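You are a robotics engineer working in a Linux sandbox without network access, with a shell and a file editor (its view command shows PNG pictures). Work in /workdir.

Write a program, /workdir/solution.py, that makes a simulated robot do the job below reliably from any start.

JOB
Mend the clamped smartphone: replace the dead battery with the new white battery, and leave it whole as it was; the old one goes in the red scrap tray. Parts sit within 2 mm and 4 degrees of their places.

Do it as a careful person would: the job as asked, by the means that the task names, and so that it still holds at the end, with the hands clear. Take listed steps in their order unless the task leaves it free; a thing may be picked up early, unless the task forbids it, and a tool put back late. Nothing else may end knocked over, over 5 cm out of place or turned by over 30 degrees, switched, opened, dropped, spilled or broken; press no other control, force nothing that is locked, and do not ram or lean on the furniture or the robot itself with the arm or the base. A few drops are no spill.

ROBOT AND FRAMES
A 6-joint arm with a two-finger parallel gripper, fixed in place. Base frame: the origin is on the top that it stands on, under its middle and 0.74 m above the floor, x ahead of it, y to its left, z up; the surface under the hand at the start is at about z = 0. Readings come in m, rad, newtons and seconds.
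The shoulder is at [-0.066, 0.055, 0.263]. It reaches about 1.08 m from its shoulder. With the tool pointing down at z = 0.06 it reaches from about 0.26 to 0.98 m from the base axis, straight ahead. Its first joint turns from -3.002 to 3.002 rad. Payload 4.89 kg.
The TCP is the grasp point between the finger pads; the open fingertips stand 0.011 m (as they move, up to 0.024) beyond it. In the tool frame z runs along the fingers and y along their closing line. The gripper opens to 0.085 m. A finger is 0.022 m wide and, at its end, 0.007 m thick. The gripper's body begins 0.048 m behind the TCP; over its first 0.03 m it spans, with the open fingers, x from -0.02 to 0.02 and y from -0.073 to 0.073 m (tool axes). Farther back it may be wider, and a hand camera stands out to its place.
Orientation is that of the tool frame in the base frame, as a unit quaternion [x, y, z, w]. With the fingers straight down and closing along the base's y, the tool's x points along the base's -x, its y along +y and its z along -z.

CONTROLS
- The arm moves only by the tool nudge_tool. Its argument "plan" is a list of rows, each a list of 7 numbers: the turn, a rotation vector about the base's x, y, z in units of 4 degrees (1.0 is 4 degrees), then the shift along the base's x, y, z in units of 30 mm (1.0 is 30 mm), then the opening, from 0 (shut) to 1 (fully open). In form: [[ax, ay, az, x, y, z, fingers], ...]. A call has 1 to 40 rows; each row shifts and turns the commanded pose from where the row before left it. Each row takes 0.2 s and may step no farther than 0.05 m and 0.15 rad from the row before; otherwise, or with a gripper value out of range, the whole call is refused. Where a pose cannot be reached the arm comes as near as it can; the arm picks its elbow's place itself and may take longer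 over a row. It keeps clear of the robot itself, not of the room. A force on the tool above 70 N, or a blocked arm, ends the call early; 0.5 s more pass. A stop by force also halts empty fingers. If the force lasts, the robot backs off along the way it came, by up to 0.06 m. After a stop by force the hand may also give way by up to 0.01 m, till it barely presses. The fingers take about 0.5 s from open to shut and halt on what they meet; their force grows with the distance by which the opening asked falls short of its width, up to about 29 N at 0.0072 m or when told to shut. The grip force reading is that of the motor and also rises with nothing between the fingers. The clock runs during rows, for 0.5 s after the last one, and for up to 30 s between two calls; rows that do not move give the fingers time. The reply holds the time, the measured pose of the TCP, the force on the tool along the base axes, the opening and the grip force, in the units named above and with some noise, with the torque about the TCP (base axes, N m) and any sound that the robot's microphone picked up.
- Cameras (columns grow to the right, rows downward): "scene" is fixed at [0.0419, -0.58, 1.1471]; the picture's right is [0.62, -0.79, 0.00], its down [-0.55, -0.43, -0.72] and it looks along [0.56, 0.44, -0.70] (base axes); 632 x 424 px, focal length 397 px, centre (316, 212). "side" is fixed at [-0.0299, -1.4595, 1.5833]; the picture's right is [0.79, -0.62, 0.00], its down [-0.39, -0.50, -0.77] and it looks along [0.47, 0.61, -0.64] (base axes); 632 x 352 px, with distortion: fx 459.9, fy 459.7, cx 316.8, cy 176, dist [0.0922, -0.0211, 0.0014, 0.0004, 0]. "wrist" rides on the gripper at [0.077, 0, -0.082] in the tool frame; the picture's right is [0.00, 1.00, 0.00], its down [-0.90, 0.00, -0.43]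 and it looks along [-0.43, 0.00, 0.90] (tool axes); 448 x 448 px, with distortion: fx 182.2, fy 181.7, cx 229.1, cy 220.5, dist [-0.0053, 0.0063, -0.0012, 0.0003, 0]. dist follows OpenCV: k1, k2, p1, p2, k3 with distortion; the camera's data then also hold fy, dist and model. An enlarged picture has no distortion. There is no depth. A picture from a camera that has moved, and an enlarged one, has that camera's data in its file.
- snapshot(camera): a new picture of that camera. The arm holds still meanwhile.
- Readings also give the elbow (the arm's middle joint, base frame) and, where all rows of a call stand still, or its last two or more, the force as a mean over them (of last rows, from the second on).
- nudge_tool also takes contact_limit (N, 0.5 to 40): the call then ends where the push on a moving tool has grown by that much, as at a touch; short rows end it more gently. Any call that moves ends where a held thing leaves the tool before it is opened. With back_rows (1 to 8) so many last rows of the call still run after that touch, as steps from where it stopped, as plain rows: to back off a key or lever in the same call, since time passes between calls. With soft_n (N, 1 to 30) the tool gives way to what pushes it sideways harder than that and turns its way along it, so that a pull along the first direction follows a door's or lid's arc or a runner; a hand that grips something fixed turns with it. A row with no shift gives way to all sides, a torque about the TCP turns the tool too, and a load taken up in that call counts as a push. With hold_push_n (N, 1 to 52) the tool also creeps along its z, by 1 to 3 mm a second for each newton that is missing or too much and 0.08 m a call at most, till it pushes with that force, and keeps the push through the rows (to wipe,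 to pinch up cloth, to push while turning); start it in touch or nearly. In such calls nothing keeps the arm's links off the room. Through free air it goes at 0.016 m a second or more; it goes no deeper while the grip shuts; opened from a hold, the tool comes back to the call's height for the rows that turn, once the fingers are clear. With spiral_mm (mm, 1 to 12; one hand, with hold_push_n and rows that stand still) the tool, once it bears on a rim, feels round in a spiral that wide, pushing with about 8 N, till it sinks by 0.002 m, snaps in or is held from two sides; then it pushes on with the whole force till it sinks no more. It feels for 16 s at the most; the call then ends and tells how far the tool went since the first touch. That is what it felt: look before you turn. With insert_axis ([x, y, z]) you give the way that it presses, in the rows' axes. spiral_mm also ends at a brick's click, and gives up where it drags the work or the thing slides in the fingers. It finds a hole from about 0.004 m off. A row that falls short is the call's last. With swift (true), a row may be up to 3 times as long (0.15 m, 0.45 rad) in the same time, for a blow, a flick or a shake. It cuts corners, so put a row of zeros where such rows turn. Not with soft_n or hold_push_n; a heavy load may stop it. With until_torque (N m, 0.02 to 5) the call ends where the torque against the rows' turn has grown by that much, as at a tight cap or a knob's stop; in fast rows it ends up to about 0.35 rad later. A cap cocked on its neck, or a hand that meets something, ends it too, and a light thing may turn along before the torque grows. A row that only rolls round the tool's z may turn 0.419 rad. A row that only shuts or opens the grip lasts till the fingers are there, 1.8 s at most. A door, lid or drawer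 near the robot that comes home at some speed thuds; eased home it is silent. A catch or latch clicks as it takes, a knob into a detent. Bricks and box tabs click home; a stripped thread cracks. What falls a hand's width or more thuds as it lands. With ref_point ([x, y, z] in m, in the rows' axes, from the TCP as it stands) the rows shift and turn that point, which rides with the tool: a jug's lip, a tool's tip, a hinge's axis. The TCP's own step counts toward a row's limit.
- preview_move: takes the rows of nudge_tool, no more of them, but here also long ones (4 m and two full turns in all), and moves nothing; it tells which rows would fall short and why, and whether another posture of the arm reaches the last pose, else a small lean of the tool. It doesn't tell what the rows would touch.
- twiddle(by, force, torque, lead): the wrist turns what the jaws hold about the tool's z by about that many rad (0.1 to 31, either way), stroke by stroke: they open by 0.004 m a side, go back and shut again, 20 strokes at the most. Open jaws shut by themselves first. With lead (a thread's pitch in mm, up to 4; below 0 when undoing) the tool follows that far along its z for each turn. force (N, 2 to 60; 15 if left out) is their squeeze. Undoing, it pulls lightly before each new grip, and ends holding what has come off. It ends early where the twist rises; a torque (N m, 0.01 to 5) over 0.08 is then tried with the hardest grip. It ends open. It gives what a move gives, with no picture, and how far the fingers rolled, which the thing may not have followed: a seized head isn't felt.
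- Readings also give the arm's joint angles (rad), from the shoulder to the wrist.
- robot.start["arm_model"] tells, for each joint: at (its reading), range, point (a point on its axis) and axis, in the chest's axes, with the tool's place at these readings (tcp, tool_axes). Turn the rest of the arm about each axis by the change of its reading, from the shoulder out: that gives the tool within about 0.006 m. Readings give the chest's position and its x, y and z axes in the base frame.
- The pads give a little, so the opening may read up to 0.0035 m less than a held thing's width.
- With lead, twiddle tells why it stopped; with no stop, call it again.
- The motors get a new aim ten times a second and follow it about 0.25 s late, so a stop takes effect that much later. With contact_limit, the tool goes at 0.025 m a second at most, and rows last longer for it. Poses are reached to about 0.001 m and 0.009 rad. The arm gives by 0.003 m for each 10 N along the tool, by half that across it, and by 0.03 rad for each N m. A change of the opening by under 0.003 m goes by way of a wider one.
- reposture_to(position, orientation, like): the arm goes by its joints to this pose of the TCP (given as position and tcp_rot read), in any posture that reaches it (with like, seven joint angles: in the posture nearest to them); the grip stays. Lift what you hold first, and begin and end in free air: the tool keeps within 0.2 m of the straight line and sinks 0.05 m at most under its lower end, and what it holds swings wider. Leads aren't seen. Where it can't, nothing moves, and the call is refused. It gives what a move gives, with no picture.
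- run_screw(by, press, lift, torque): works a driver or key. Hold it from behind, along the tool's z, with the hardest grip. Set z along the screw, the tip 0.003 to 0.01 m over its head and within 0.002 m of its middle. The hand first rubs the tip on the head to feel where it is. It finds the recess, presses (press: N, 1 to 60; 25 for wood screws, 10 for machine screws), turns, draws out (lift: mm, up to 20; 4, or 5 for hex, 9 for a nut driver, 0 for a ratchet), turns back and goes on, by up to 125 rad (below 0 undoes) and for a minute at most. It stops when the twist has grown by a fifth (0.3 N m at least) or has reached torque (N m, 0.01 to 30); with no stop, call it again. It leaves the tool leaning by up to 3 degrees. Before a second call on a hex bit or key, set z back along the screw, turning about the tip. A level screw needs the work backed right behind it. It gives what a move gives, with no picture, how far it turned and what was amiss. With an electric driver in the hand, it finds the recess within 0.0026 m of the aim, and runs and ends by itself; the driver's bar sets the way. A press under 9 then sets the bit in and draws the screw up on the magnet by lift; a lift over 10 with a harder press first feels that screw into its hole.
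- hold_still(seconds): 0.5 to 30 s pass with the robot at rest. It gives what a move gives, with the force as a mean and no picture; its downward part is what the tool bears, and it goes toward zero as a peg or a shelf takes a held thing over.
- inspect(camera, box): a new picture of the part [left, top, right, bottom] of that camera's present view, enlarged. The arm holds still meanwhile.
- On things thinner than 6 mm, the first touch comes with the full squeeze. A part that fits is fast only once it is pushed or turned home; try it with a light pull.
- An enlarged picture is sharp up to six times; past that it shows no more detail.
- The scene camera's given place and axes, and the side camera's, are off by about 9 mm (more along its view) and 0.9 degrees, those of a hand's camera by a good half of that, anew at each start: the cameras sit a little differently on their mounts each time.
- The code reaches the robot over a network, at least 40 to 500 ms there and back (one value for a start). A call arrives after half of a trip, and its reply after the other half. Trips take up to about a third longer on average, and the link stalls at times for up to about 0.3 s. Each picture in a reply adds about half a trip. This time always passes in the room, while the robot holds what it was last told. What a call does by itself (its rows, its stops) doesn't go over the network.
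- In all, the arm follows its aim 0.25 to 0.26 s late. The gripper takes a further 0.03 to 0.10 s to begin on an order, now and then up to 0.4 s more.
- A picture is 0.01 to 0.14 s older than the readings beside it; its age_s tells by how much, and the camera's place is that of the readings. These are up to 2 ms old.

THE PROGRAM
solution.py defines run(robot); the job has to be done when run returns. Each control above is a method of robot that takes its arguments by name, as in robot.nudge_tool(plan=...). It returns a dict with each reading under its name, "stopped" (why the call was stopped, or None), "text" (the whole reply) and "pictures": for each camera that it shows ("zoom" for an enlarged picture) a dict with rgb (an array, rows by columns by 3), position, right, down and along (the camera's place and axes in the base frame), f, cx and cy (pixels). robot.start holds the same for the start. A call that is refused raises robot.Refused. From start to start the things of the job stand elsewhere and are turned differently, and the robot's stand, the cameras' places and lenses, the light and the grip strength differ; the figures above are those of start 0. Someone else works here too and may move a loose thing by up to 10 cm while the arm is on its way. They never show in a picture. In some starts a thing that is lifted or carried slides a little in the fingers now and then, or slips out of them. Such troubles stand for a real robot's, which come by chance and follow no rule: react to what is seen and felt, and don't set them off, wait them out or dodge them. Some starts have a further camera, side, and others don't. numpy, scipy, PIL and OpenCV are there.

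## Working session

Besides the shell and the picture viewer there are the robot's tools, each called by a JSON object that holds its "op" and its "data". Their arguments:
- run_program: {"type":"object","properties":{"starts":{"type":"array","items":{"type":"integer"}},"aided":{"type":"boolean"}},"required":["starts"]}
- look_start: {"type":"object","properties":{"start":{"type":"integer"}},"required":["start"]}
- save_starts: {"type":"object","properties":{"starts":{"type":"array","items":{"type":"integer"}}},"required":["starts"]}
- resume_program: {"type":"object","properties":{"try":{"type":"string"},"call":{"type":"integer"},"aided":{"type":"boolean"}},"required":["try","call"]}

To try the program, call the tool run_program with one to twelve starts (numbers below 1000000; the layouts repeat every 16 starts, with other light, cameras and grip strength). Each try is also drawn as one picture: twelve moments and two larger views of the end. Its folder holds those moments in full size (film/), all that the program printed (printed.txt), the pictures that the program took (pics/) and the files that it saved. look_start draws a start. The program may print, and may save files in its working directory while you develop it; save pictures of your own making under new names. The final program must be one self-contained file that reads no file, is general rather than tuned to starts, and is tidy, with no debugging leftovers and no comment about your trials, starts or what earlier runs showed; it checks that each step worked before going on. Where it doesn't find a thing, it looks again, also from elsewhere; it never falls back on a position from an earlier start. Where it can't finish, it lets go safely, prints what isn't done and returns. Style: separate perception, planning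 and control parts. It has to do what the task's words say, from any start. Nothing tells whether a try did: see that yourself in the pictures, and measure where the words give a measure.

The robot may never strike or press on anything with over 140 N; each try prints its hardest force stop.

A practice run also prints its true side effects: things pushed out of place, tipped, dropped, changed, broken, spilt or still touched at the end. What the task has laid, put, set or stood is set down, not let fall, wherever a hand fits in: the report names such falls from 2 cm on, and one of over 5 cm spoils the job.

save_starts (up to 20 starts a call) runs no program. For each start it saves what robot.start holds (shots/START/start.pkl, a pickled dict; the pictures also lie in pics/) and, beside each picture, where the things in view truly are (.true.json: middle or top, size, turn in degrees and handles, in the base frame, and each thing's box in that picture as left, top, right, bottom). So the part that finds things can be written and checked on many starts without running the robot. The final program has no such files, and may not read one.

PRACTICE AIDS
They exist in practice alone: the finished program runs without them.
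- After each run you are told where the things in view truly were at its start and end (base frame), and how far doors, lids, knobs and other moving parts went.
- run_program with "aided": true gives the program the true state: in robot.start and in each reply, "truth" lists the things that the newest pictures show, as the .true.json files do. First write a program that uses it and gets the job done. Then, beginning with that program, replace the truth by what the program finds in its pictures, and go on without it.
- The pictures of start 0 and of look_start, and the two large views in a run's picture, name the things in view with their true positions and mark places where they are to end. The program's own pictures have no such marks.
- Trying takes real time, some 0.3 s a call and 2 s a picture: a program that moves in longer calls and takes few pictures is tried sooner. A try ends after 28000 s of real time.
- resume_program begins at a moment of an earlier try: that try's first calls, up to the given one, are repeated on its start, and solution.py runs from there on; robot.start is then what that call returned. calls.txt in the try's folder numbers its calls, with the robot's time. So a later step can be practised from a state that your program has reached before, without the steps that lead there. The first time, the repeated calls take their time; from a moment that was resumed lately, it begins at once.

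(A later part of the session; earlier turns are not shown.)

```bash
cd /workdir; for s in 20 22; do echo == $s; awk '/left the tool/&&!d{p=1} p{print} /^Done/&&p{p=0;d=1}' runs/032_start$s/log.txt | grep -v "spots\|recover\|locate\|  pick \|fingers 2" | cut -c1-175 | head -48; done
```

```text
== 20
      [105.6] [-120.99   32.24   68.4 ] yaw 0.17 tilt [-0.49 -0.32] F [-0.4 -0.7  0.2] T [-0.02, -0.02, 0.0] o 0.0068  stopped in row 7: the held thing left the tool; the comm
Trouble with the camera cover plate: it slipped out of the fingers.
    search v18 camera cover plate n3 r0.02: q 0.31 [-98.53  28.9   28.19] yaw 8.21 tilt [0.08 1.1 ]
    sight camera cover plate: NONE
    search v19 camera cover plate n4 r0.14: q 0.83 [-93.2   33.86   2.23] yaw 7.19 tilt [-1.6   0.24]
    sight camera cover plate: v20 q 0.95 [-93.13  34.48   1.83] yaw 7.47 tilt [-0.19  0.23] TRUE [0.21, 0.314, 0.004] 7.0 tilt 0
Done: take off the camera cover plate.
== 22
      [108.6] [ 83.98 -17.27  68.1 ] yaw 0.03 tilt [ 0.08 -0.24] F [1.  0.3 0. ] T [0.0, 0.05, 0.01] o 0.0053  stopped in row 8: the held thing left the tool; the commande 
Trouble with the camera cover plate: it slipped out of the fingers.
    search v18 camera cover plate n3 r0.02: q 0.45 [122.    -6.97  30.9 ] yaw 89.26 tilt [0.2  0.38]
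    sight camera cover plate: NONE
    search v19 camera cover plate n4 r0.14: q 0.83 [ 87.36 -13.31   5.63] yaw 2.66 tilt [-6.71  0.54]
    sight camera cover plate: v20 q 0.93 [ 86.52 -12.49   3.57] yaw 3.33 tilt [-4.15 -0.46] TRUE [0.391, 0.167, 0.006] 3.0 tilt 4
    grip [-18.   2.   1.] 0 misses 0
    sight camera cover plate: v21 q 1.00 [ 86.75 -12.44   3.82] yaw 3.24 tilt [-4.55 -0.2 ] TRUE [0.391, 0.167, 0.006] 3.0 tilt 4
      [138.7] [ 66.79 -11.56  33.1 ] yaw 3.20 tilt [-4.61 -0.21] F [-0.3 -0.1  1. ] T [0.02, 0.0, 0.04] o 0.0305  stopped in row 11: the force on the tool changed by as much  
    feel short 5.7 lateral [ 0.03 -0.51] F [-0.3 -0.1  1. ]
Trouble with the camera cover plate: the fingers met something on the way down.
    fingers 36 -> 35.3 ff 0.0 F [0.26 0.02 0.07] z 33.0
    sight camera cover plate: v22 q 0.95 [ 86.77 -12.69   3.69] yaw 3.32 tilt [-4.13 -0.4 ] TRUE [0.391, 0.167, 0.006] 3.0 tilt 4
    grip [-18.   2.   1.] 0 misses 1
    sight camera cover plate: v23 q 1.00 [ 86.7 -12.5   3.7] yaw 3.26 tilt [-4.53 -0.06] TRUE [0.391, 0.167, 0.006] 3.0 tilt 4
      [164.4] [ 66.39 -11.66  33.1 ] yaw 3.28 tilt [-4.53 -0.13] F [ 0.   0.3 -0.7] T [-0.03, 0.0, -0.01] o 0.0298  stopped in row 11: the force on the tool changed by as much
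    feel short 5.8 lateral [ 0.11 -0.16] F [ 0.   0.3 -0.7]
Trouble with the camera cover plate: the fingers met something on the way down.
    fingers 35 -> 35.0 ff 0.0 F [-0.03  0.11  0.25] z 33.1
    sight camera cover plate: v24 q 0.94 [ 86.81 -12.58   3.7 ] yaw 3.31 tilt [-4.16 -0.41] TRUE [0.391, 0.167, 0.006] 3.0 tilt 4
    grip [-18.   2.   1.] -90 misses 2
    sight camera cover plate: v25 q 1.00 [ 86.76 -12.28   3.8 ] yaw 3.16 tilt [-4.43 -0.08] TRUE [0.391, 0.167, 0.006] 3.0 tilt 4
    feel short -0.2 lateral [-0.67 -0.99] F [0.11 0.22 0.  ]
    sight camera cover plate: v26 q 1.00 [ 87.13 -12.17  44.64] yaw 3.38 tilt [-4.69  0.24] TRUE [0.391, 0.167, 0.047] 3.0 tilt 4
    held [ 0.3  -0.34  0.47] [ -0.14   0.55 -90.16] ff 24.5
  park  t=196.3 call=155 cpu=7
    sight camera cover plate: v27 q 1.00 [215.26 -95.41  43.7 ] yaw 0.13 tilt [-0.28 -0.13] TRUE [0.519, 0.084, 0.046] 0.0 tilt 0
    held [ 0.28 -0.36  0.55] [ -0.2    0.61 -90.14] ff 24.3
      [208.5] [199.12 -92.87  26.1 ] yaw -90.05 tilt [0.69 0.11] F [-0.2 -0.1  0.5] T [0.03, 0.01, -0.01] o 0.0287  stopped in row 29: the force on the tool changed by as much
    feel short 3.9 lateral [-1.19  0.16] F [-0.2 -0.1  0.5]
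    fingers 39 -> 38.7 ff 0.1 F [-0.03  0.1   0.15] z 25.9
    sight camera cover plate: v28 q 0.96 [215.01 -94.87   1.51] yaw 0.08 tilt [-0.27  0.03] TRUE [0.519, 0.085, 0.004] 0.0 tilt 0
Done: take off the camera cover plate.
```

```bash
cd /workdir/dev; ls -la . src; cat build.sh; wc -l src/*.py
```

```text
.:
total 5176
drwxr-xr-x 3 agent agent    4096 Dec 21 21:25 .
drwxr-xr-x 7 agent agent    4096 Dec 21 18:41 ..
-rw-r--r-- 1 agent agent    5153 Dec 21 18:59 ba.pkl
-rw-r--r-- 1 agent agent    4686 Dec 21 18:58 ba.py
-rw-r--r-- 1 agent agent     717 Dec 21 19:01 ba2.py
-rw-r--r-- 1 agent agent    5187 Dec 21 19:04 ba3.pkl
-rw-r--r-- 1 agent agent     637 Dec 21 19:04 ba3.py
-rw-r--r-- 1 agent agent    3893 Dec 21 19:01 base.py
-rwxr-xr-x 1 agent agent     288 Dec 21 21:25 brief.sh
-rwxr-xr-x 1 agent agent     272 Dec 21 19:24 build.sh
-rw-r--r-- 1 agent agent     664 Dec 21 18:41 e1.py
-rw-r--r-- 1 agent agent    1876 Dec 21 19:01 e10.py
-rw-r--r-- 1 agent agent     967 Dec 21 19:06 e11.py
-rw-r--r-- 1 agent agent     962 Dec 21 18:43 e2.py
-rw-r--r-- 1 agent agent    1072 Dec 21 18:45 e3.py
-rw-r--r-- 1 agent agent     808 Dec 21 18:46 e4.py
-rw-r--r-- 1 agent agent    1684 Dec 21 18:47 e5.py
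-rw-r--r-- 1 agent agent    1763 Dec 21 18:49 e6.py
-rw-r--r-- 1 agent agent    1607 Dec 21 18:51 e7.py
-rw-r--r-- 1 agent agent     991 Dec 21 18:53 e8.py
-rw-r--r-- 1 agent agent    1745 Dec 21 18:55 e9.py
-rw-r--r-- 1 agent agent    1376 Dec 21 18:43 kin.py
-rw-r--r-- 1 agent agent 1075343 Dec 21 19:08 m1.png
-rw-r--r-- 1 agent agent 2899044 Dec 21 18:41 m2.png
-rw-r--r-- 1 agent agent     757 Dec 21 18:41 montage.py
-rw-r--r-- 1 agent agent    1324 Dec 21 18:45 ortho.py
-rw-r--r-- 1 agent agent     401 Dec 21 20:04 ov.py
-rw-r--r-- 1 agent agent     470 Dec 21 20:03 refit.py
drwxr-xr-x 2 agent agent    4096 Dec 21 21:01 src
-rw-r--r-- 1 agent agent    1565 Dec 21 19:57 sv.py
-rw-r--r-- 1 agent agent    1378 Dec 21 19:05 t1.py
-rw-r--r-- 1 agent agent     564 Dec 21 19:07 t2.py
-rw-r--r-- 1 agent agent     613 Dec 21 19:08 t3.py
-rw-r--r-- 1 agent agent    2231 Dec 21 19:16 tp.py
-rwxr-xr-x 1 agent agent     372 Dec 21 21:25 tr.sh
-rw-r--r-- 1 agent agent 1166721 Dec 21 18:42 v.png
-rw-r--r-- 1 agent agent    5048 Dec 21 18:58 vis.py

src:
total 96
drwxr-xr-x 2 agent agent  4096 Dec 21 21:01 .
drwxr-xr-x 3 agent agent  4096 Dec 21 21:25 ..
-rw-r--r-- 1 agent agent  2803 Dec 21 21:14 a_head.py
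-rw-r--r-- 1 agent agent  6188 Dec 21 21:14 b_parts.py
-rw-r--r-- 1 agent agent 13355 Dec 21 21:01 c_percep.py
-rw-r--r-- 1 agent agent  8321 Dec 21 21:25 d_plan.py
-rw-r--r-- 1 agent agent  6838 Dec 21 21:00 e_control.py
-rw-r--r-- 1 agent agent 17447 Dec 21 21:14 f_job.py
-rw-r--r-- 1 agent agent  1374 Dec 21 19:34 x1.py
-rw-r--r-- 1 agent agent   906 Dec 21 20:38 x2.py
-rw-r--r-- 1 agent agent   914 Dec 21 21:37 x3.py
-rw-r--r-- 1 agent agent  4223 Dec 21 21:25 z_debug.py
#!/bin/bash
# usage: build.sh [extra files in src...]
cd /workdir/dev/src
cat a_head.py b_parts.py c_percep.py d_plan.py e_control.py f_job.py "$@" > /workdir/solution.py
python3 -c "import ast;ast.parse(open('/workdir/solution.py').read())" && wc -l /workdir/solution.py
  103 src/a_head.py
  146 src/b_parts.py
  252 src/c_percep.py
  173 src/d_plan.py
  147 src/e_control.py
  382 src/f_job.py
   29 src/x1.py
   17 src/x2.py
   19 src/x3.py
   57 src/z_debug.py
 1325 total
```

```bash
cd /workdir/dev/src; cat a_head.py b_parts.py c_percep.py
```

```text
"""Replace the dead battery of a clamped smartphone.

The program finds the phone, calibrates the hand camera on it, takes off the back cover and the camera
cover plate, puts the dead battery in the scrap tray, and fits the new battery, the plate and the cover.

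Poses are 4 x 4 matrices. Lengths are in metres, except in the drawings of the parts, which are in mm.
A part's frame lies at the middle of its top face, with y toward the phone's camera end and z up.
"""
import re
from contextlib import suppress
from dataclasses import dataclass, replace
from functools import partial
from itertools import islice

import cv2
import numpy as np
from numpy.linalg import inv, norm
from scipy.spatial.transform import Rotation

MM = 0.001
DEG = np.pi / 180


class Unfinished(Exception):
    """The job cannot go on."""


class Retry(Exception):
    """This attempt at a step failed; the step begins again with a new look."""


# ---------------------------------------------------------------------------------------------------------------
# Geometry
# ---------------------------------------------------------------------------------------------------------------

# Which of a pose's shifts (0 to 2) and turns (3 to 5) a fit may change.
FREELY, LEVEL, LEVEL_AT_HEIGHT = (0, 1, 2, 3, 4, 5), (0, 1, 2, 5), (0, 1, 5)


def pose(position=(0, 0, 0), rotvec=(0, 0, 0)):
    matrix = np.eye(4)
    matrix[:3, :3] = Rotation.from_rotvec(rotvec).as_matrix()
    matrix[:3, 3] = position
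    return matrix


def flat_pose(position, yaw):
    return pose(position, (0, 0, yaw))


def twist(vector):
    return pose(vector[:3], vector[3:])


def apply(frame, points):
    return np.asarray(points, float) @ frame[:3, :3].T + frame[:3, 3]


def rotvec_of(frame):
    return Rotation.from_matrix(frame[:3, :3]).as_rotvec()


def yaw_of(frame):
    return np.arctan2(frame[1, 0] - frame[0, 1], frame[0, 0] + frame[1, 1])


def tilt_of(frame):
    return np.arccos(np.clip(abs(frame[2, 2]), 0, 1))


def wrap(angle):
    return (angle + np.pi) % (2 * np.pi) - np.pi


def at_height(frame, z):
    moved = frame.copy()
    moved[2, 3] = z
    return moved


def raised(frame, rise):
    return at_height(frame, frame[2, 3] + rise)


def outward(frame, distance):
    """A pose moved away from the robot's axis."""
    return pose((*frame[:2, 3] * distance / norm(frame[:2, 3]), 0)) @ frame


def difference(start, end):
    """The shift and the turn, in the base's axes, that lead from one pose to another."""
    return end[:3, 3] - start[:3, 3], rotvec_of(end @ inv(start))


def square(middle, half_side):
    return middle + [(x, y, 0) for x in (-half_side, half_side) for y in (-half_side, half_side)]


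def gap(a, b):
    """Distance and angle between two poses."""
    return tuple(map(norm, difference(a, b)))


# ---------------------------------------------------------------------------------------------------------------
# The parts
# ---------------------------------------------------------------------------------------------------------------

# Contrasts are weights for the shades of a colour: brightness, greenness, redness and warmth.
BRIGHTER, DARKER = (1, 0, 0, 0), (-1, 0, 0, 0)
GREENER, LESS_GREEN = (0, 1, 0, 0), (0, -1, 0, 0)
REDDER, WARMER = (0, 0, 1, 0), (0, 0, 0, 1)


@dataclass(frozen=True)
class Outline:
    """A rounded rectangle on a part, in mm.

    contrast tells how its inside differs from its outside, and wall how far the part drops around it.
    A faint outline shows only against some backgrounds, so it can refine and confirm a pose but not find one.
    """
    x: float
    y: float
    z: float
    width: float
    length: float
    radius: float
    contrast: tuple
    wall: float = 0.0
    sides: tuple = (0, 1, 2, 3)
    faint: bool = False

    def trace(self, spacing):
        """Points and outward normals along the chosen sides (0: +x, 1: +y, 2: -x, 3: -y)."""
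        straight = (self.width / 2 - self.radius, self.length / 2 - self.radius)
        for side in self.sides:
            normal = np.array([np.cos(side * np.pi / 2), np.sin(side * np.pi / 2)])
            along = np.array([-normal[1], normal[0]])
            out, half = straight[side % 2], straight[1 - side % 2]
            middle = np.array([self.x, self.y]) + normal * out
            count = int(2 * half / spacing)
            for offset in (np.arange(count) - (count - 1) / 2) * spacing:
                yield middle + normal * self.radius + along * offset, normal
            count = round(np.pi / 2 * self.radius / spacing)
            for k in range(count):
                angle = (k + 0.5) / count * np.pi / 2
                outward = normal * np.cos(angle) + along * np.sin(angle)
                yield middle + along * half + outward * self.radius, outward


def circle(x, y, z, diameter, contrast, wall=0.0):
    return Outline(x, y, z, diameter, diameter, diameter / 2, contrast, wall)


class Drawing:
    """The edges by which a part is known, as points in its frame, and how many mm they may be off."""

    def __init__(self, *outlines, spacing=1.5, slack=0.3):
        rows = np.array([[*point, outline.z, *normal, 0, outline.wall, *outline.contrast, outline.faint]
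                         for outline in outlines for point, normal in outline.trace(spacing)])
        self.points, self.normals = rows[:, :3] * MM, rows[:, 3:6]
        self.wall, self.contrast, self.bold = rows[:, 6] * MM, rows[:, 7:11], rows[:, 11] == 0
        self.radius = norm(self.points[:, :2], axis=1).max()
        self.slack = slack


@dataclass(frozen=True)
class Grip:
    """Where the fingertips belong on a part, how wide it is there, and how far the hand is turned from crosswise."""
    point: tuple
    width: float
    turn: float = 0.0


def crosswise(x, y, z, width):
    return Grip((x * MM, y * MM, z * MM), width * MM)


def lengthwise(x, y, z, width):
    return Grip((x * MM, y * MM, z * MM), width * MM, -90 * DEG)


@dataclass(frozen=True, eq=False)
class Part:
    """The first of a part's grips is the usual one, and push_point is where the fingertips press it home.

    seat is the part's place in the phone's frame, and lead_in the height above it at which the part clears the rim.
    """
    name: str
    size: tuple
    drawing: Drawing
    freedom: tuple = FREELY
    grips: tuple = ()
    push_point: tuple = None
    seat: tuple = None
    lead_in: float = None


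BATTERY_SIZE = (56 * MM, 72 * MM, 5 * MM)
BATTERY_GRIPS = (crosswise(0, 0, -4, 56), crosswise(0, 0, -4, 56), lengthwise(-3, 0, -4, 72),
                 crosswise(0, 15, -4, 56), lengthwise(10, 0, -4, 72), crosswise(0, -15, -4, 56),
                 lengthwise(-15, 0, -4, 72), crosswise(0, 25, -4, 56), crosswise(0, -25, -4, 56))
BATTERY_SEAT = (0, -10.9 * MM, -2 * MM)
BATTERY_RINGS = (-19.4, -9.85, -0.3, 9.2, 18.7)

COVER = Part(
    "back cover", (72 * MM, 148 * MM, 7 * MM),
    Drawing(Outline(0, 0, 0, 72, 148, 7, GREENER, wall=7),
            circle(0, -8, 14.9, 31.8, LESS_GREEN, wall=15),
            Outline(-18, 50, 0.3, 18.2, 32.4, 1, LESS_GREEN)),
    grips=(crosswise(0, -8, 3.5, 32),) * 2 + (lengthwise(0, -8, 3.5, 32),), push_point=(0, -8 * MM, 15 * MM),
    seat=(0, 0, 0), lead_in=8 * MM)

PLATE = Part(
    "camera cover plate", (62 * MM, 42 * MM, 1.2 * MM),
    Drawing(Outline(0, 0, 0, 62, 42, 3.5, DARKER, wall=1.2, faint=True),
            Outline(21.5, -4, 0.6, 7, 20, 0, BRIGHTER),
            Outline(-18, 2.1, 5.3, 16, 29.8, 4, BRIGHTER, wall=5.3),
            circle(-18, 9, 6.6, 7.8, DARKER),
            circle(-18, -5, 6.6, 7.8, DARKER), spacing=1.0),
    grips=(crosswise(-18, 2, 1, 16),) * 2 + (lengthwise(-18, 2, 1, 30),), push_point=(4 * MM, 0, 0),
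    seat=(0, 48 * MM, -1.6 * MM), lead_in=4 * MM)

NEW_BATTERY = Part(
    "new battery", BATTERY_SIZE,
    Drawing(Outline(0, 0, 0, 56, 72, 2, BRIGHTER, wall=5),
            Outline(0, 33.2, 0.5, 54, 4.4, 0, GREENER, sides=(3,)),
            Outline(0, -5.8, 0.6, 33.7, 11.6, 0, GREENER),
            Outline(17.3, 23, 0.7, 3.4, 7.3, 0, DARKER),
            *(circle(x, -19, 0.7, 6.2, DARKER) for x in BATTERY_RINGS)),
    grips=BATTERY_GRIPS, push_point=(0, 0, 0), seat=BATTERY_SEAT, lead_in=7.5 * MM)

DEAD_BATTERY = Part(
    "dead battery", BATTERY_SIZE,
    Drawing(Outline(0, -5.6, 0.6, 33.6, 31.3, 15.6, REDDER),
            Outline(0, 0, 0, 55, 71, 2, WARMER, wall=5, faint=True),
            Outline(0, -5.6, 0.6, 24, 11.5, 0, BRIGHTER, sides=(2,)),
            Outline(17.3, 23, 0.7, 3.4, 7.3, 0, BRIGHTER),
            *(circle(x, -19, 0.7, 6.2, BRIGHTER) for x in (BATTERY_RINGS[0], BATTERY_RINGS[-1])), spacing=1.0),
    grips=BATTERY_GRIPS, seat=BATTERY_SEAT)

TRAY = Part(
    "scrap tray", (125 * MM, 140 * MM, 23.5 * MM),
    Drawing(Outline(0, 0, 0, 125, 140, 12, REDDER, wall=20), spacing=3, slack=1.0), LEVEL_AT_HEIGHT)

# The mended phone's parts in the order in which they go in, and the height of its back over the bench.
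STACK = (NEW_BATTERY, PLATE, COVER)
PHONE_TOP = 32 * MM


# ---------------------------------------------------------------------------------------------------------------
# Perception
# ---------------------------------------------------------------------------------------------------------------

SEARCH_CELL = 2 * MM


def fingertip_reach(opening):
    """How far the fingertips stand beyond the TCP."""
    return np.interp(opening / MM, (20, 35, 45, 55.3, 62.4, 70, 85), (24.1, 23.1, 21.6, 19.9, 18.6, 16.5, 10.9)) * MM


def shades(colours):
    red, green, blue = np.moveaxis(colours, -1, 0)
    return 0.8 * np.stack([0.72 * (red + green + blue), green - red, red - green, red - blue], -1)


def camera_pose(picture):
    axes = np.column_stack([picture["right"], picture["down"], picture["along"]])
    return pose(picture["position"], Rotation.from_matrix(axes).as_rotvec())


class View:
    """A picture with its camera's pose. For the hand camera, tool and opening tell what the gripper hides."""

    def __init__(self, picture, camera=None, tool=None, opening=None):
        self.rgb = np.asarray(picture["rgb"], np.float32)
        self.focal = float(picture["f"])
        self.centre = np.array([picture["cx"], picture["cy"]], float)
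        self.camera = camera_pose(picture) if camera is None else camera
        self.tool, self.opening = tool, opening

    def project(self, points, camera=None):
        camera = self.camera if camera is None else camera
        local = (points - camera[:3, 3]) @ camera[:3, :3]
        return local[..., :2] / np.maximum(local[..., 2:], MM) * self.focal + self.centre

    def point_at(self, pixel, z):
        ray = self.camera[:3, :3] @ np.append((np.asarray(pixel) - self.centre) / self.focal, 1)
        return self.camera[:3, 3] + ray * (z - self.camera[2, 3]) / min(ray[2], -0.01)

    def pixel_size(self, point):
        return norm(point - self.camera[:3, 3]) / self.focal

    def sample(self, pixels, rgb=None):
        pixels = np.asarray(pixels, np.float32)
        return cv2.remap(self.rgb if rgb is None else rgb, pixels[..., 0], pixels[..., 1], cv2.INTER_CUBIC,
                         borderMode=cv2.BORDER_REPLICATE)

    def shows(self, points):
        pixels = self.project(points)
        shown = ((pixels > 3) & (pixels < np.array(self.rgb.shape[1::-1]) - 4)).all(-1)
        return shown if self.tool is None else shown & ~self._behind_gripper(points)

    def _behind_gripper(self, points):
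        to_tool = inv(self.tool)
        points, eye = apply(to_tool, points), apply(to_tool, self.camera[:3, 3])
        tip = fingertip_reach(self.opening)
        hidden = np.zeros(points.shape[:-1], bool)
        for x in (13 * MM, 4 * MM, -4 * MM, -13 * MM):
            share = (eye[0] - x) / np.maximum(eye[0] - points[..., 0], eye[0] - x)
            side = abs(eye[1] + share * (points[..., 1] - eye[1])) - self.opening / 2
            above_tip = tip + 2 * MM - (eye[2] + share * (points[..., 2] - eye[2]))
            thickness = np.interp(above_tip, (8 * MM, 10 * MM, 35 * MM, 60 * MM), (10 * MM, 20 * MM, 24 * MM, 70 * MM))
            finger = (above_tip > 0) & (side > -2 * MM) & (side < thickness)
            palm = (above_tip > 68 * MM) & (side < thickness)
            hidden |= (points[..., 0] < 13 * MM) & (finger | palm)
        return hidden

    def laid_on(self, plane, radius, cell):
        """The picture laid on a frame's xy plane: its colours, which cells it shows, and the cells' places."""
        offsets = np.arange(-round(radius / cell), round(radius / cell) + 1) * cell
        x, y = np.meshgrid(offsets, offsets)
        places = apply(plane, np.stack([x, y, np.zeros_like(x)], -1))
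        smooth = cv2.GaussianBlur(self.rgb, (0, 0), max(0.4 * cell / self.pixel_size(plane[:3, 3]), 0.3))
        return np.maximum(self.sample(self.project(places), smooth), 0), self.shows(places), places


class Matches:
    """The picture's edges that lie next to those of a drawing at a given pose."""

    def __init__(self, view, drawing, frame, reach):
        points, clear = self._clear_edges(view, drawing, frame)
        world, normals = apply(frame, points), drawing.normals @ frame[:3, :3].T
        clear &= view.shows(world) & (drawing.bold | (reach < 1))
        pixels = view.project(world)
        tangent = view.project(world + np.cross(frame[:3, 2], normals) * MM) - pixels
        across = tangent[:, ::-1] * (1, -1) / np.maximum(norm(tangent, axis=1, keepdims=True), 1e-9)
        per_mm = np.sum((view.project(world + normals * MM) - pixels) * across, axis=1)
        across, per_mm = across * np.sign(per_mm)[:, None], np.maximum(abs(per_mm), 1e-3)
        span = np.clip(reach * np.median(per_mm), 2.0, 40.0)
        shift, found = self._steepest_step(view, pixels, across, tangent, drawing.contrast, span)
        found &= clear
        self.view, self.bold = view, drawing.bold[found]
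        self.expected = max(np.sum(clear & drawing.bold), 0.3 * np.sum(drawing.bold))
        self.points, self.pixels = points[found], (pixels + across * shift[:, None])[found]
        self.across = (across / per_mm[:, None])[found]
        self.tolerance = max(drawing.slack, 0.6 / np.median(per_mm))

    @staticmethod
    def _clear_edges(view, drawing, frame):
        """An edge whose side wall faces the camera counts only where that wall looks thin."""
        sight = apply(inv(frame), view.camera[:3, 3]) - drawing.points
        wall_width = drawing.wall * np.sum(sight * drawing.normals, axis=1) / np.maximum(sight[:, 2], MM)
        points = drawing.points.copy()
        points[:, 2] -= np.where(wall_width > 0, drawing.wall / 2, 0)
        return points, wall_width < 1.2 * MM

    @staticmethod
    def _steepest_step(view, pixels, across, tangent, contrast, span):
        steps = np.arange(-np.ceil(span) - 2, np.ceil(span) + 2.1, 0.5)
        lines = pixels[:, None] + across[:, None] * steps[:, None]
        profile = shades(np.mean([view.sample(lines + tangent[:, None] * s) for s in (-0.4, 0, 0.4)], axis=0))

        def fall(values):
            level = cv2.GaussianBlur(np.einsum("ijk,ik->ij", values, contrast).astype(np.float32), (9, 1), 1.4)
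            return level[:, :-2] - level[:, 2:]

        plain, within_hue = fall(profile), fall(np.maximum(profile, 0))
        before, here, after, steps = plain[:, :-2], plain[:, 1:-1], plain[:, 2:], steps[2:-2]
        peaks = np.where((here >= before) & (here > after), within_hue[:, 1:-1], 0)
        best = (np.sqrt(np.maximum(peaks, 0)) * np.exp(-0.5 * (steps / span) ** 2)).argmax(1)
        pick = np.arange(len(pixels)), best
        bend = np.minimum(before[pick] - 2 * here[pick] + after[pick], -1e-6)
        return steps[best] + 0.25 * (before[pick] - after[pick]) / bend, peaks[pick] > 3

    def misfit(self, frame, camera=None):
        """How far each edge of the picture lies from the drawing's, in mm."""
        return np.sum((self.view.project(apply(frame, self.points), camera) - self.pixels) * self.across, axis=1)


def robust_solve(misfit, damping, scale, rounds=4):
    """The parameters, near zero, that make misfit small, with little weight on misfits well over scale."""
    x = np.zeros(len(damping))
    for _ in range(rounds):
        error = misfit(x)
        slope = np.column_stack([(misfit(x + step) - error) / 1e-6 for step in np.eye(len(x)) * 1e-6])
        weighted = slope / (1 + (error[:, None] / scale) ** 2)
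        x -= np.linalg.solve(weighted.T @ slope + np.diag(damping ** 2), weighted.T @ error + damping ** 2 * x)
    return x


@dataclass
class Sighting:
    """A part's pose, the share of its visible edges that agree with it, and the matched edges."""
    pose: np.ndarray
    quality: float
    matches: Matches


def fit(view, drawing, frame, freedom=FREELY, reaches=(4, 3, 2, 1.2, 0.8, 0.6)):
    """Move a drawing from a rough pose till its edges lie on the picture's."""
    basis = np.eye(6)[:, freedom]
    for reach in reaches:
        matches = Matches(view, drawing, frame, reach)
        if len(matches.points) < 20:
            return Sighting(frame, 0.0, matches)
        damping = reach * np.array([40, 40, 120, 15, 15, 3.0]) @ basis
        step = robust_solve(lambda x: matches.misfit(frame @ twist(basis @ x)), damping,
                            max(0.25 * reach, 0.4 * matches.tolerance), rounds=3)
        frame = frame @ twist(basis @ step)
    agreeing = abs(matches.misfit(frame)) < matches.tolerance
    bonus = np.sum(agreeing & ~matches.bold) / 2
    return Sighting(frame, (np.sum(agreeing & matches.bold) + bonus) / (matches.expected + bonus), matches)


def edge_responses(colours, shown, contrasts):
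    """For each contrast and each of 16 directions, a map of how clearly such an edge runs through a cell."""
    valid = cv2.erode(shown.astype(np.uint8), np.ones((3, 3), np.uint8))
    responses = []
    for contrast in contrasts:
        level = (np.maximum(shades(np.log(colours + 25)), 0) @ contrast).astype(np.float32)
        dx, dy = cv2.Sobel(level, -1, 1, 0) / 8, cv2.Sobel(level, -1, 0, 1) / 8
        weight = valid / (np.hypot(dx, dy) + 0.08)
        dx, dy = (cv2.GaussianBlur(d * weight, (0, 0), 0.8) for d in (dx, dy))
        responses.append([(-dx * np.cos(a) - dy * np.sin(a)).astype(np.float32) for a in np.arange(16) * np.pi / 8])
    return responses


def rough_poses(view, drawing, plane, radius):
    """For each turn of a drawing within a plane, the pose at which its edges lie best on the picture's, scored."""
    chosen = np.flatnonzero(drawing.bold)[::max(1, drawing.bold.sum() // 100)]
    points, normals = drawing.points[chosen], drawing.normals[chosen]
    contrasts, kinds = np.unique(drawing.contrast[chosen], axis=0, return_inverse=True)
    margin = int((drawing.radius + 10 * MM) / SEARCH_CELL)
    colours, shown, places = view.laid_on(plane, radius + margin * SEARCH_CELL, SEARCH_CELL)
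    responses = edge_responses(colours, shown, contrasts)
    size = len(places) - 2 * margin
    eye = apply(inv(plane), view.camera[:3, 3])
    parallax = -points[:, 2:] * eye[:2] / max(eye[2], 0.05)
    for yaw in np.arange(0, 360, 6) * DEG:
        turned = flat_pose((0, 0, 0), yaw)
        cells = np.round((apply(turned, points)[:, :2] + parallax) / SEARCH_CELL).astype(int) + margin
        directions = np.round((np.arctan2(normals[:, 1], normals[:, 0]) + yaw) * 8 / np.pi).astype(int) % 16
        score = np.zeros((size, size), np.float32)
        for (column, row), kind, direction in zip(np.clip(cells, 0, 2 * margin), kinds.ravel(), directions):
            score += responses[kind][direction][row:row + size, column:column + size]
        row, column = np.unravel_index(score.argmax(), score.shape)
        yield score[row, column], pose(places[row + margin, column + margin], rotvec_of(plane @ turned))


def search(view, drawing, planes, radius, freedom=FREELY):
    """The best sighting of a drawing in any of the planes, within radius of that plane's origin."""
    candidates = [candidate for plane in planes for candidate in rough_poses(view, drawing, plane, radius)]
    distinct = []
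    for _, frame in sorted(candidates, key=lambda candidate: -candidate[0]):
        if all(distance > 10 * MM or angle > 10 * DEG for distance, angle in (gap(frame, other) for other in distinct)):
            distinct.append(frame)
            if len(distinct) == 6:
                break
    return max((fit(view, drawing, frame, freedom) for frame in distinct), key=lambda sighting: sighting.quality)


def calibrate(sightings, mount):
    """The hand camera's true pose on the tool and the phone's pose, from several sightings of the closed phone."""
    phone = flat_pose((*sightings[0].pose[:2, 3], PHONE_TOP), yaw_of(sightings[0].pose))

    def adjusted(x):
        return mount @ twist(x[:6]), phone @ flat_pose((x[6], x[7], 0), x[8])

    def misfit(x):
        new_mount, new_phone = adjusted(x)
        return np.concatenate([s.matches.misfit(new_phone, s.matches.view.tool @ new_mount) for s in sightings])

    for scale in (10, 0.4):
        mount, phone = adjusted(robust_solve(misfit, np.array([10, 10, 10, 10, 10, 10, 1, 1, 1.0]), scale, rounds=6))
    return mount, phone, np.median(abs(misfit(np.zeros(9))))


def bare_bench(view, plane, radius, cell):
    """A map, in a frame's xy plane, of where the picture shows the bench's bare wood."""
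    colours, shown, places = view.laid_on(plane, radius, cell)
    level = np.log(cv2.medianBlur(colours, 3) + 10)
    look = np.dstack([level[..., 0] - level[..., 1], level[..., 1] - level[..., 2], level.mean(-1)])
    near = shown & (norm(places - plane[:3, 3], axis=-1) < radius / 2)
    return shown & (abs(look - np.median(look[near], axis=0)) < (0.13, 0.15, 0.7)).all(-1), places


def green_spots(view):
    """Where on the bench the green patches of a picture would lie, the largest first."""
    red, green, blue = cv2.split(view.rgb + 10)
    mask = (green > 1.15 * red) & (green > 0.97 * blue) & (green > 45)
    count, _, stats, centres = cv2.connectedComponentsWithStats(mask.astype(np.uint8))
    spots = []
    for k in range(1, count):
        point = view.point_at(centres[k], PHONE_TOP)
        area = stats[k, cv2.CC_STAT_AREA] * view.pixel_size(point) ** 2
        if 0.15 < norm(point[:2]) < 1.0 and area > 4e-4:
            spots.append((area, point))
    return [point for _, point in sorted(spots, key=lambda spot: -spot[0])]
```

```bash
cd /workdir/dev/src; cat d_plan.py e_control.py
```

```text
# ---------------------------------------------------------------------------------------------------------------
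# Planning
# ---------------------------------------------------------------------------------------------------------------

# The fingers point down and close across a part, with the hand camera over the part's -y end.
HAND_ON_PART = flat_pose((0, 0, 0), 90 * DEG) @ pose(rotvec=(0, np.pi, 0))
OVER_LEAFLET, OVERVIEW_HEIGHT, TRAVEL_HEIGHT, CARRY_HEIGHT = 0.31, 0.22, 0.10, 42 * MM
LEAFLET_LINE = 0.09
ROBOT_CLEARANCE = 0.36
FINGER_WIDTH = 22 * MM
LEANS = np.array([0, -3, -6, -9, -14]) * DEG
HAND_TURNS, STEEPEST_HAND = (-120 * DEG, 60 * DEG), 15 * DEG
SEAT_SHIFTS = np.array([(0, 0, 0)] * 3 + [(0.8, 0, 0), (-0.8, 0, 0), (0, 0.8, 0), (0, -0.8, 0)]) * MM
MAP_CELL = 4 * MM


def hand_at(frame, offset=(0, 0, 0), yaw=0.0, pitch=0.0):
    """The tool's pose at an offset in a frame, set as for gripping a part that lies like that frame."""
    return frame @ flat_pose(offset, yaw) @ pose(rotvec=(pitch, 0, 0)) @ HAND_ON_PART


def fingertips_at(frame, point, opening, lean):
    """The tool's pose with its fingertips at a point in a frame, leaning about their closing line."""
    dip = max(FINGER_WIDTH / 2 * np.sin(abs(lean)) - 0.7 * MM, 0)
    return hand_at(frame, np.add(point, (0, 0, dip)), pitch=lean) @ pose((0, 0, -fingertip_reach(opening)))


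def gripping(grip, frame, lean):
    """The tool's pose for a grip on a part. The fingers close parallel to its top, but tip with it only so far."""
    spot = (levelled(frame) if tilt_of(frame) < 2.5 * DEG else frame) @ flat_pose(grip.point, grip.turn)
    slope = np.arcsin(spot[2, 1])
    spot = spot @ pose(rotvec=(np.clip(slope, -STEEPEST_HAND, STEEPEST_HAND) - slope, 0, 0))
    return fingertips_at(spot, (0, 0, 0), grip.width, lean)


def ways(start, end):
    """Lists of waypoints between two poses: the straight way, then ever wider swings round the robot's body."""
    yield [end]
    shift, turn = difference(start, end)
    halfway = pose(start[:3, 3] + shift / 2, rotvec_of(pose(rotvec=turn / 2) @ start))
    for swing in (0.04, 0.08, 0.14):
        yield [outward(halfway, swing), end]


def corners(part, frame, margin=0.0):
    width, length, thickness = part.size
    return apply(frame, [(i * (width / 2 + margin), j * (length / 2 + margin), z)
                         for i in (-1, 1) for j in (-1, 1) for z in (0, -thickness)])


def levelled(frame):
    return flat_pose(frame[:3, 3], yaw_of(frame))


def level_planes(point, heights):
    return [pose((point[0], point[1], z)) for z in heights]


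def leaning_planes(point):
    return [pose((point[0], point[1], z), lean * np.array([np.cos(way), np.sin(way), 0]))
            for z, lean in ((15 * MM, 20 * DEG), (35 * MM, 20 * DEG), (22 * MM, 42 * DEG))
            for way in np.arange(0, 360, 45) * DEG]


def lookouts(tool):
    """Poses from which to look for the phone: higher up, with the hand turned, and on an arc toward straight ahead."""
    x, y, z = tool[:3, 3]
    high = at_height(tool, max(z, OVER_LEAFLET))
    yield high
    yield high @ flat_pose((0, 0, 0), 90 * DEG)
    bearing = np.arctan2(y, x)
    for swung in np.arange(0, abs(bearing) + 30 * DEG, 30 * DEG):
        way = bearing - np.sign(bearing) * swung
        yield hand_at(flat_pose((0, 0, 0), way - 90 * DEG), (0, 0.46, high[2, 3]))


class Bench:
    """Plans poses and paths. Its frame lies on the bench under the phone, with y toward the leaflet."""

    def __init__(self, phone):
        self.phone = phone
        self.frame = at_height(phone, 0)

    def local(self, point):
        return apply(inv(self.frame), point)

    def seat(self, part):
        return self.phone @ pose(part.seat)

    def overview(self, x=0.10, y=-0.06):
        return hand_at(self.frame, (x, y, OVERVIEW_HEIGHT))

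    def way_in(self, tool):
        """Waypoints from the start to the overview, over the leaflet if the hand begins behind its foot."""
        start, goal = self.local(tool[:3, 3]), self.overview()
        if start[1] < 0.03:
            return [goal]
        share = (start[1] - 0.03) / (start[1] - self.local(goal[:3, 3])[1])
        high = at_height(tool, max(tool[2, 3], OVER_LEAFLET))
        clear = high.copy()
        clear[:2, 3] += share * (goal[:2, 3] - tool[:2, 3])
        return [high, clear, goal]

    def calibration_poses(self):
        return [hand_at(self.frame, offset, yaw * DEG, pitch * DEG) for offset, yaw, pitch in (
            ((0.0, 0.04, 0.13), 0, 0), ((0.05, 0.02, 0.11), 0, 0), ((0.03, 0.02, 0.11), -55, 0),
            ((0.0, 0.0, 0.11), 0, -15), ((-0.02, 0.02, 0.15), 0, 0), ((-0.01, 0.03, 0.13), 50, 0),
            ((0.0, 0.05, 0.10), 0, 0))]

    def vantage(self, point, height, ahead=0.03):
        """A pose from which the hand camera sees a point of the bench clear of the fingers."""
        x, y, _ = self.local(point)
        return hand_at(self.frame, (x, min(y + ahead, LEAFLET_LINE), height))

    def is_off_phone(self, part, frame):
        local = self.local(corners(part, frame))[:, :2]
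        return (local.min(0) > (0.05, 0.09)).any() or (local.max(0) < (-0.05, -0.09)).any()

    def excess_turn(self, frame, turn):
        """How far beyond its range the hand would be if it were turned so far from crosswise over a part."""
        middle = np.mean(HAND_TURNS)
        hand = middle + wrap(yaw_of(frame) + turn - yaw_of(self.frame) - middle)
        return hand - np.clip(hand, *HAND_TURNS)

    def choose_grip(self, part, frame, misses):
        """The grip to try after so many misses. Grips with which the fingers close most nearly level come first.

        A battery in the phone is taken at the gaps in the phone's walls.
        """
        grips = sorted(part.grips, key=lambda grip: int(abs((frame @ flat_pose(grip.point, grip.turn))[2, 0]) / 0.09))
        x, y, z = apply(inv(frame), self.seat(part)[:3, 3])
        if part.size == BATTERY_SIZE and abs(x) < 10 * MM and abs(y) < 40 * MM and z > -5.5 * MM:
            grips = [replace(grip, point=(0, np.clip(grip.point[1] + y, -25 * MM, 25 * MM), grip.point[2]))
                     if grip.turn == 0 else grip for grip in grips if grip.turn == 0 or tilt_of(frame) > 3 * DEG]
        grip = grips[misses % len(grips)]
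        return grip if abs(self.excess_turn(frame, grip.turn)) < 5 * DEG else replace(grip, turn=grip.turn + np.pi)

    def lies_in_seat(self, part, frame, aside, above):
        """Whether a part lies square in its seat, at most so far aside of it and above it."""
        error = inv(self.seat(part)) @ frame
        return (norm(error[:2, 3]) < aside and error[2, 3] < above
                and abs(yaw_of(error)) < 2 * DEG and tilt_of(error) < 3.5 * DEG)

    def parking_spots(self, part, view):
        """Poses for a part on bare bench within easy reach, nearest to the phone first."""
        bare, places = bare_bench(view, at_height(levelled(view.tool @ inv(HAND_ON_PART)), 0), 0.36, MAP_CELL)
        columns, rows = (int((side + 0.05) / MAP_CELL) | 1 for side in part.size[:2])
        roomy = cv2.erode(bare.astype(np.uint8), np.ones((rows, columns), np.uint8), borderValue=0) > 0
        places = places[roomy]
        places = places[(norm(places, axis=1) > ROBOT_CLEARANCE) & (self.local(places)[:, 1] < LEAFLET_LINE)]
        while len(places):
            place = places[norm(places - self.frame[:3, 3], axis=1).argmin()]
            yield flat_pose((*place[:2], part.size[2]), yaw_of(self.frame))
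            places = places[norm(places - place, axis=1) > 0.07]

    def in_tray(self, tray):
        """The dead battery's pose in the middle of the tray."""
        turn = wrap(2 * (yaw_of(tray) - yaw_of(self.frame))) / 2
        return flat_pose((*tray[:2, 3], 8 * MM), yaw_of(self.frame) + turn) @ pose((0, -6 * MM, 0))


def carried(part, held, tool):
    """The tool's pose moved up or down so that the held part just clears everything on the bench."""
    return raised(tool, CARRY_HEIGHT - corners(part, tool @ held)[:, 2].min())


def held_well(part, held):
    """Whether a part can go into its seat as it lies in the fingers."""
    usual = part.grips[0]
    x, y, z = apply(inv(held), (0, 0, fingertip_reach(usual.width))) - usual.point
    return np.hypot(x, y) < 20 * MM and z > -3 * MM and tilt_of(held) < 18 * DEG


# ---------------------------------------------------------------------------------------------------------------
# Control
# ---------------------------------------------------------------------------------------------------------------

ROW_TURN, ROW_SHIFT, FULL_OPENING = 4 * DEG, 30 * MM, 85 * MM
TOUCH_FORCE, GUARD_FORCE = 3.0, 10.0
PUSH_FORCES = (3.0, 6.0, 10.0)
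SQUEEZE = 10 * MM
NOTHING = (0, 0, 0)


class Arm:
    """Moves the tool and keeps its latest readings. latched counts, by ear, the parts that are fast in the phone."""

    def __init__(self, robot):
        self.robot = robot
        self.asked_opening = min(robot.start["opening"], FULL_OPENING)
        self.latched = len(STACK)
        self._read(robot.start)

    def _read(self, reply):
        self.tool = pose(reply["position"], Rotation.from_quat(reply["tcp_rot"]).as_rotvec())
        self.opening, self.stopped = reply["opening"], reply["stopped"]
        self.fell_short = "out of reach" in reply["text"]
        self.force = np.array(reply.get("mean force", reply["force"]))

    def _listen(self, reply):
        heard = " ".join(re.findall(r"heard: (.*)", reply["text"]))
        self.latched = min(max(self.latched + heard.count("snap") - heard.count("pop"), 0), len(STACK))
        return reply

    @staticmethod
    def _rows(shift, turn, count, opening):
        row = np.concatenate([np.divide(turn, ROW_TURN), np.divide(shift, ROW_SHIFT)]) / max(count, 1)
        return [[*row.tolist(), min(opening / FULL_OPENING, 1.0)]] * count

    def reaches(self, *waypoints):
        """Whether the arm could go through the waypoints from where it is."""
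        rows = [row for start, end in zip([self.tool, *waypoints], waypoints)
                for row in self._rows(*difference(start, end), 8, self.asked_opening + SQUEEZE)]
        return "fall short" not in self.robot.preview_move(plan=rows)["text"]

    def step(self, shift=NOTHING, turn=NOTHING, stride=0.04, rest=2, **options):
        """Shift and turn the tool in rows of at most stride, then let it settle. True if all rows ran."""
        count = int(np.ceil(max(norm(shift) / stride, norm(turn) / 0.12)))
        rows = self._rows(shift, turn, count, self.asked_opening) + self._rows(NOTHING, NOTHING, rest, self.asked_opening)
        for first in range(0, len(rows), 40):
            self._read(self._listen(self.robot.nudge_tool(plan=rows[first:first + 40], **options)))
            if self.stopped and "left the tool" in self.stopped:
                raise Retry("it slipped out of the fingers")
            if self.stopped or self.fell_short:
                return False
        return True

    def move(self, target, **options):
        return self.step(*difference(self.tool, target), **options)

    def go(self, target, **options):
        """A move through free air, which has to arrive."""
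        if not self.move(target, **options):
            raise Retry(f"a move was stopped ({self.stopped or 'out of reach'})")

    def cross(self, target, stride=0.04):
        """Go to a pose by the shortest way that is in reach. False if there is none."""
        for way in ways(self.tool, target):
            if self.reaches(*way):
                if all(self.move(waypoint, stride=stride, rest=3) for waypoint in way):
                    return True
                if self.stopped:
                    raise Retry(f"a move was stopped ({self.stopped})")
        return False

    def align(self, target, tolerance):
        """Correct the tool's pose till it lies at the target as closely as the arm allows."""
        for _ in range(5):
            distance, angle = gap(self.tool, target)
            if norm((self.tool - target)[:2, 3]) < tolerance and distance < 1.2 * MM and angle < 0.4 * DEG:
                return
            self.go(target, stride=0.01)

    def travel(self, target):
        """Go over a pose at a height at which the fingers clear the things on the bench. False if out of reach."""
        if self.tool[2, 3] < TRAVEL_HEIGHT - 5 * MM:
            self.go(at_height(self.tool, TRAVEL_HEIGHT), stride=0.02, rest=0)
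        return self.cross(at_height(target, max(target[2, 3], TRAVEL_HEIGHT)))

    def feel(self, target, force=TOUCH_FORCE):
        """Creep down to a pose or till something is touched. Tells how far short of the pose the tool ended."""
        for _ in range(4):
            touched = not self.move(target, stride=MM, contact_limit=force)
            short = -apply(inv(target), self.tool[:3, 3])[2]
            if touched or abs(short) < 0.5 * MM:
                break
        return short

    def push_home(self, target):
        """Push toward a pose, a little harder each time, till a catch takes."""
        before = self.latched
        for force in PUSH_FORCES:
            if self.latched == before:
                self.feel(target, force)

    def unload(self):
        """Give way to the forces on the tool, so that nothing springs when the fingers open."""
        for _ in range(4):
            self.step(rest=3)
            if norm(self.force) < 3:
                return
            self.step(self.force * (0.1 * MM, 0.1 * MM, 0.2 * MM), rest=1)

    def set_fingers(self, opening):
        self.asked_opening = opening
        self.step(rest=3)

    def back_off(self):
        self.step(self.tool[:3, 2] * -20 * MM, stride=5 * MM)

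    def picture(self, camera):
        return self._listen(self.robot.snapshot(camera=camera))["pictures"][camera]

    def enlarged(self, camera, whole, pixels=None):
        """An enlarged picture of the square, within a camera's whole view, that holds the pixels."""
        size = np.array(whole.rgb.shape[1::-1])
        pixels = np.clip([(0, 0), size] if pixels is None else pixels, 0, size)
        half = np.clip(np.ptp(pixels, axis=0).max() / 2, 30, size.min() / 2)
        middle = np.clip((pixels.min(0) + pixels.max(0)) / 2, half, size - half)
        box = [int(value) for value in (*(middle - half), *(middle + half))]
        return self._listen(self.robot.inspect(camera=camera, box=box))["pictures"]["zoom"]


class HandCamera:
    """Takes enlarged pictures with the wrist camera and tells where they were taken from."""

    def __init__(self, arm):
        self.arm = arm
        self.lens = View(arm.robot.start["pictures"]["wrist"])
        self.stated_mount = self.mount = inv(arm.tool) @ self.lens.camera

    def view(self, points=None):
        """A view that takes in the points, or the camera's whole field."""
        pixels = None if points is None else self.lens.project(points, self.arm.tool @ self.mount)
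        picture = self.arm.enlarged("wrist", self.lens, pixels)
        tool = camera_pose(picture) @ inv(self.stated_mount)
        tool[:3, 3] = self.arm.tool[:3, 3]
        return View(picture, tool @ self.mount, tool, self.arm.opening)
```

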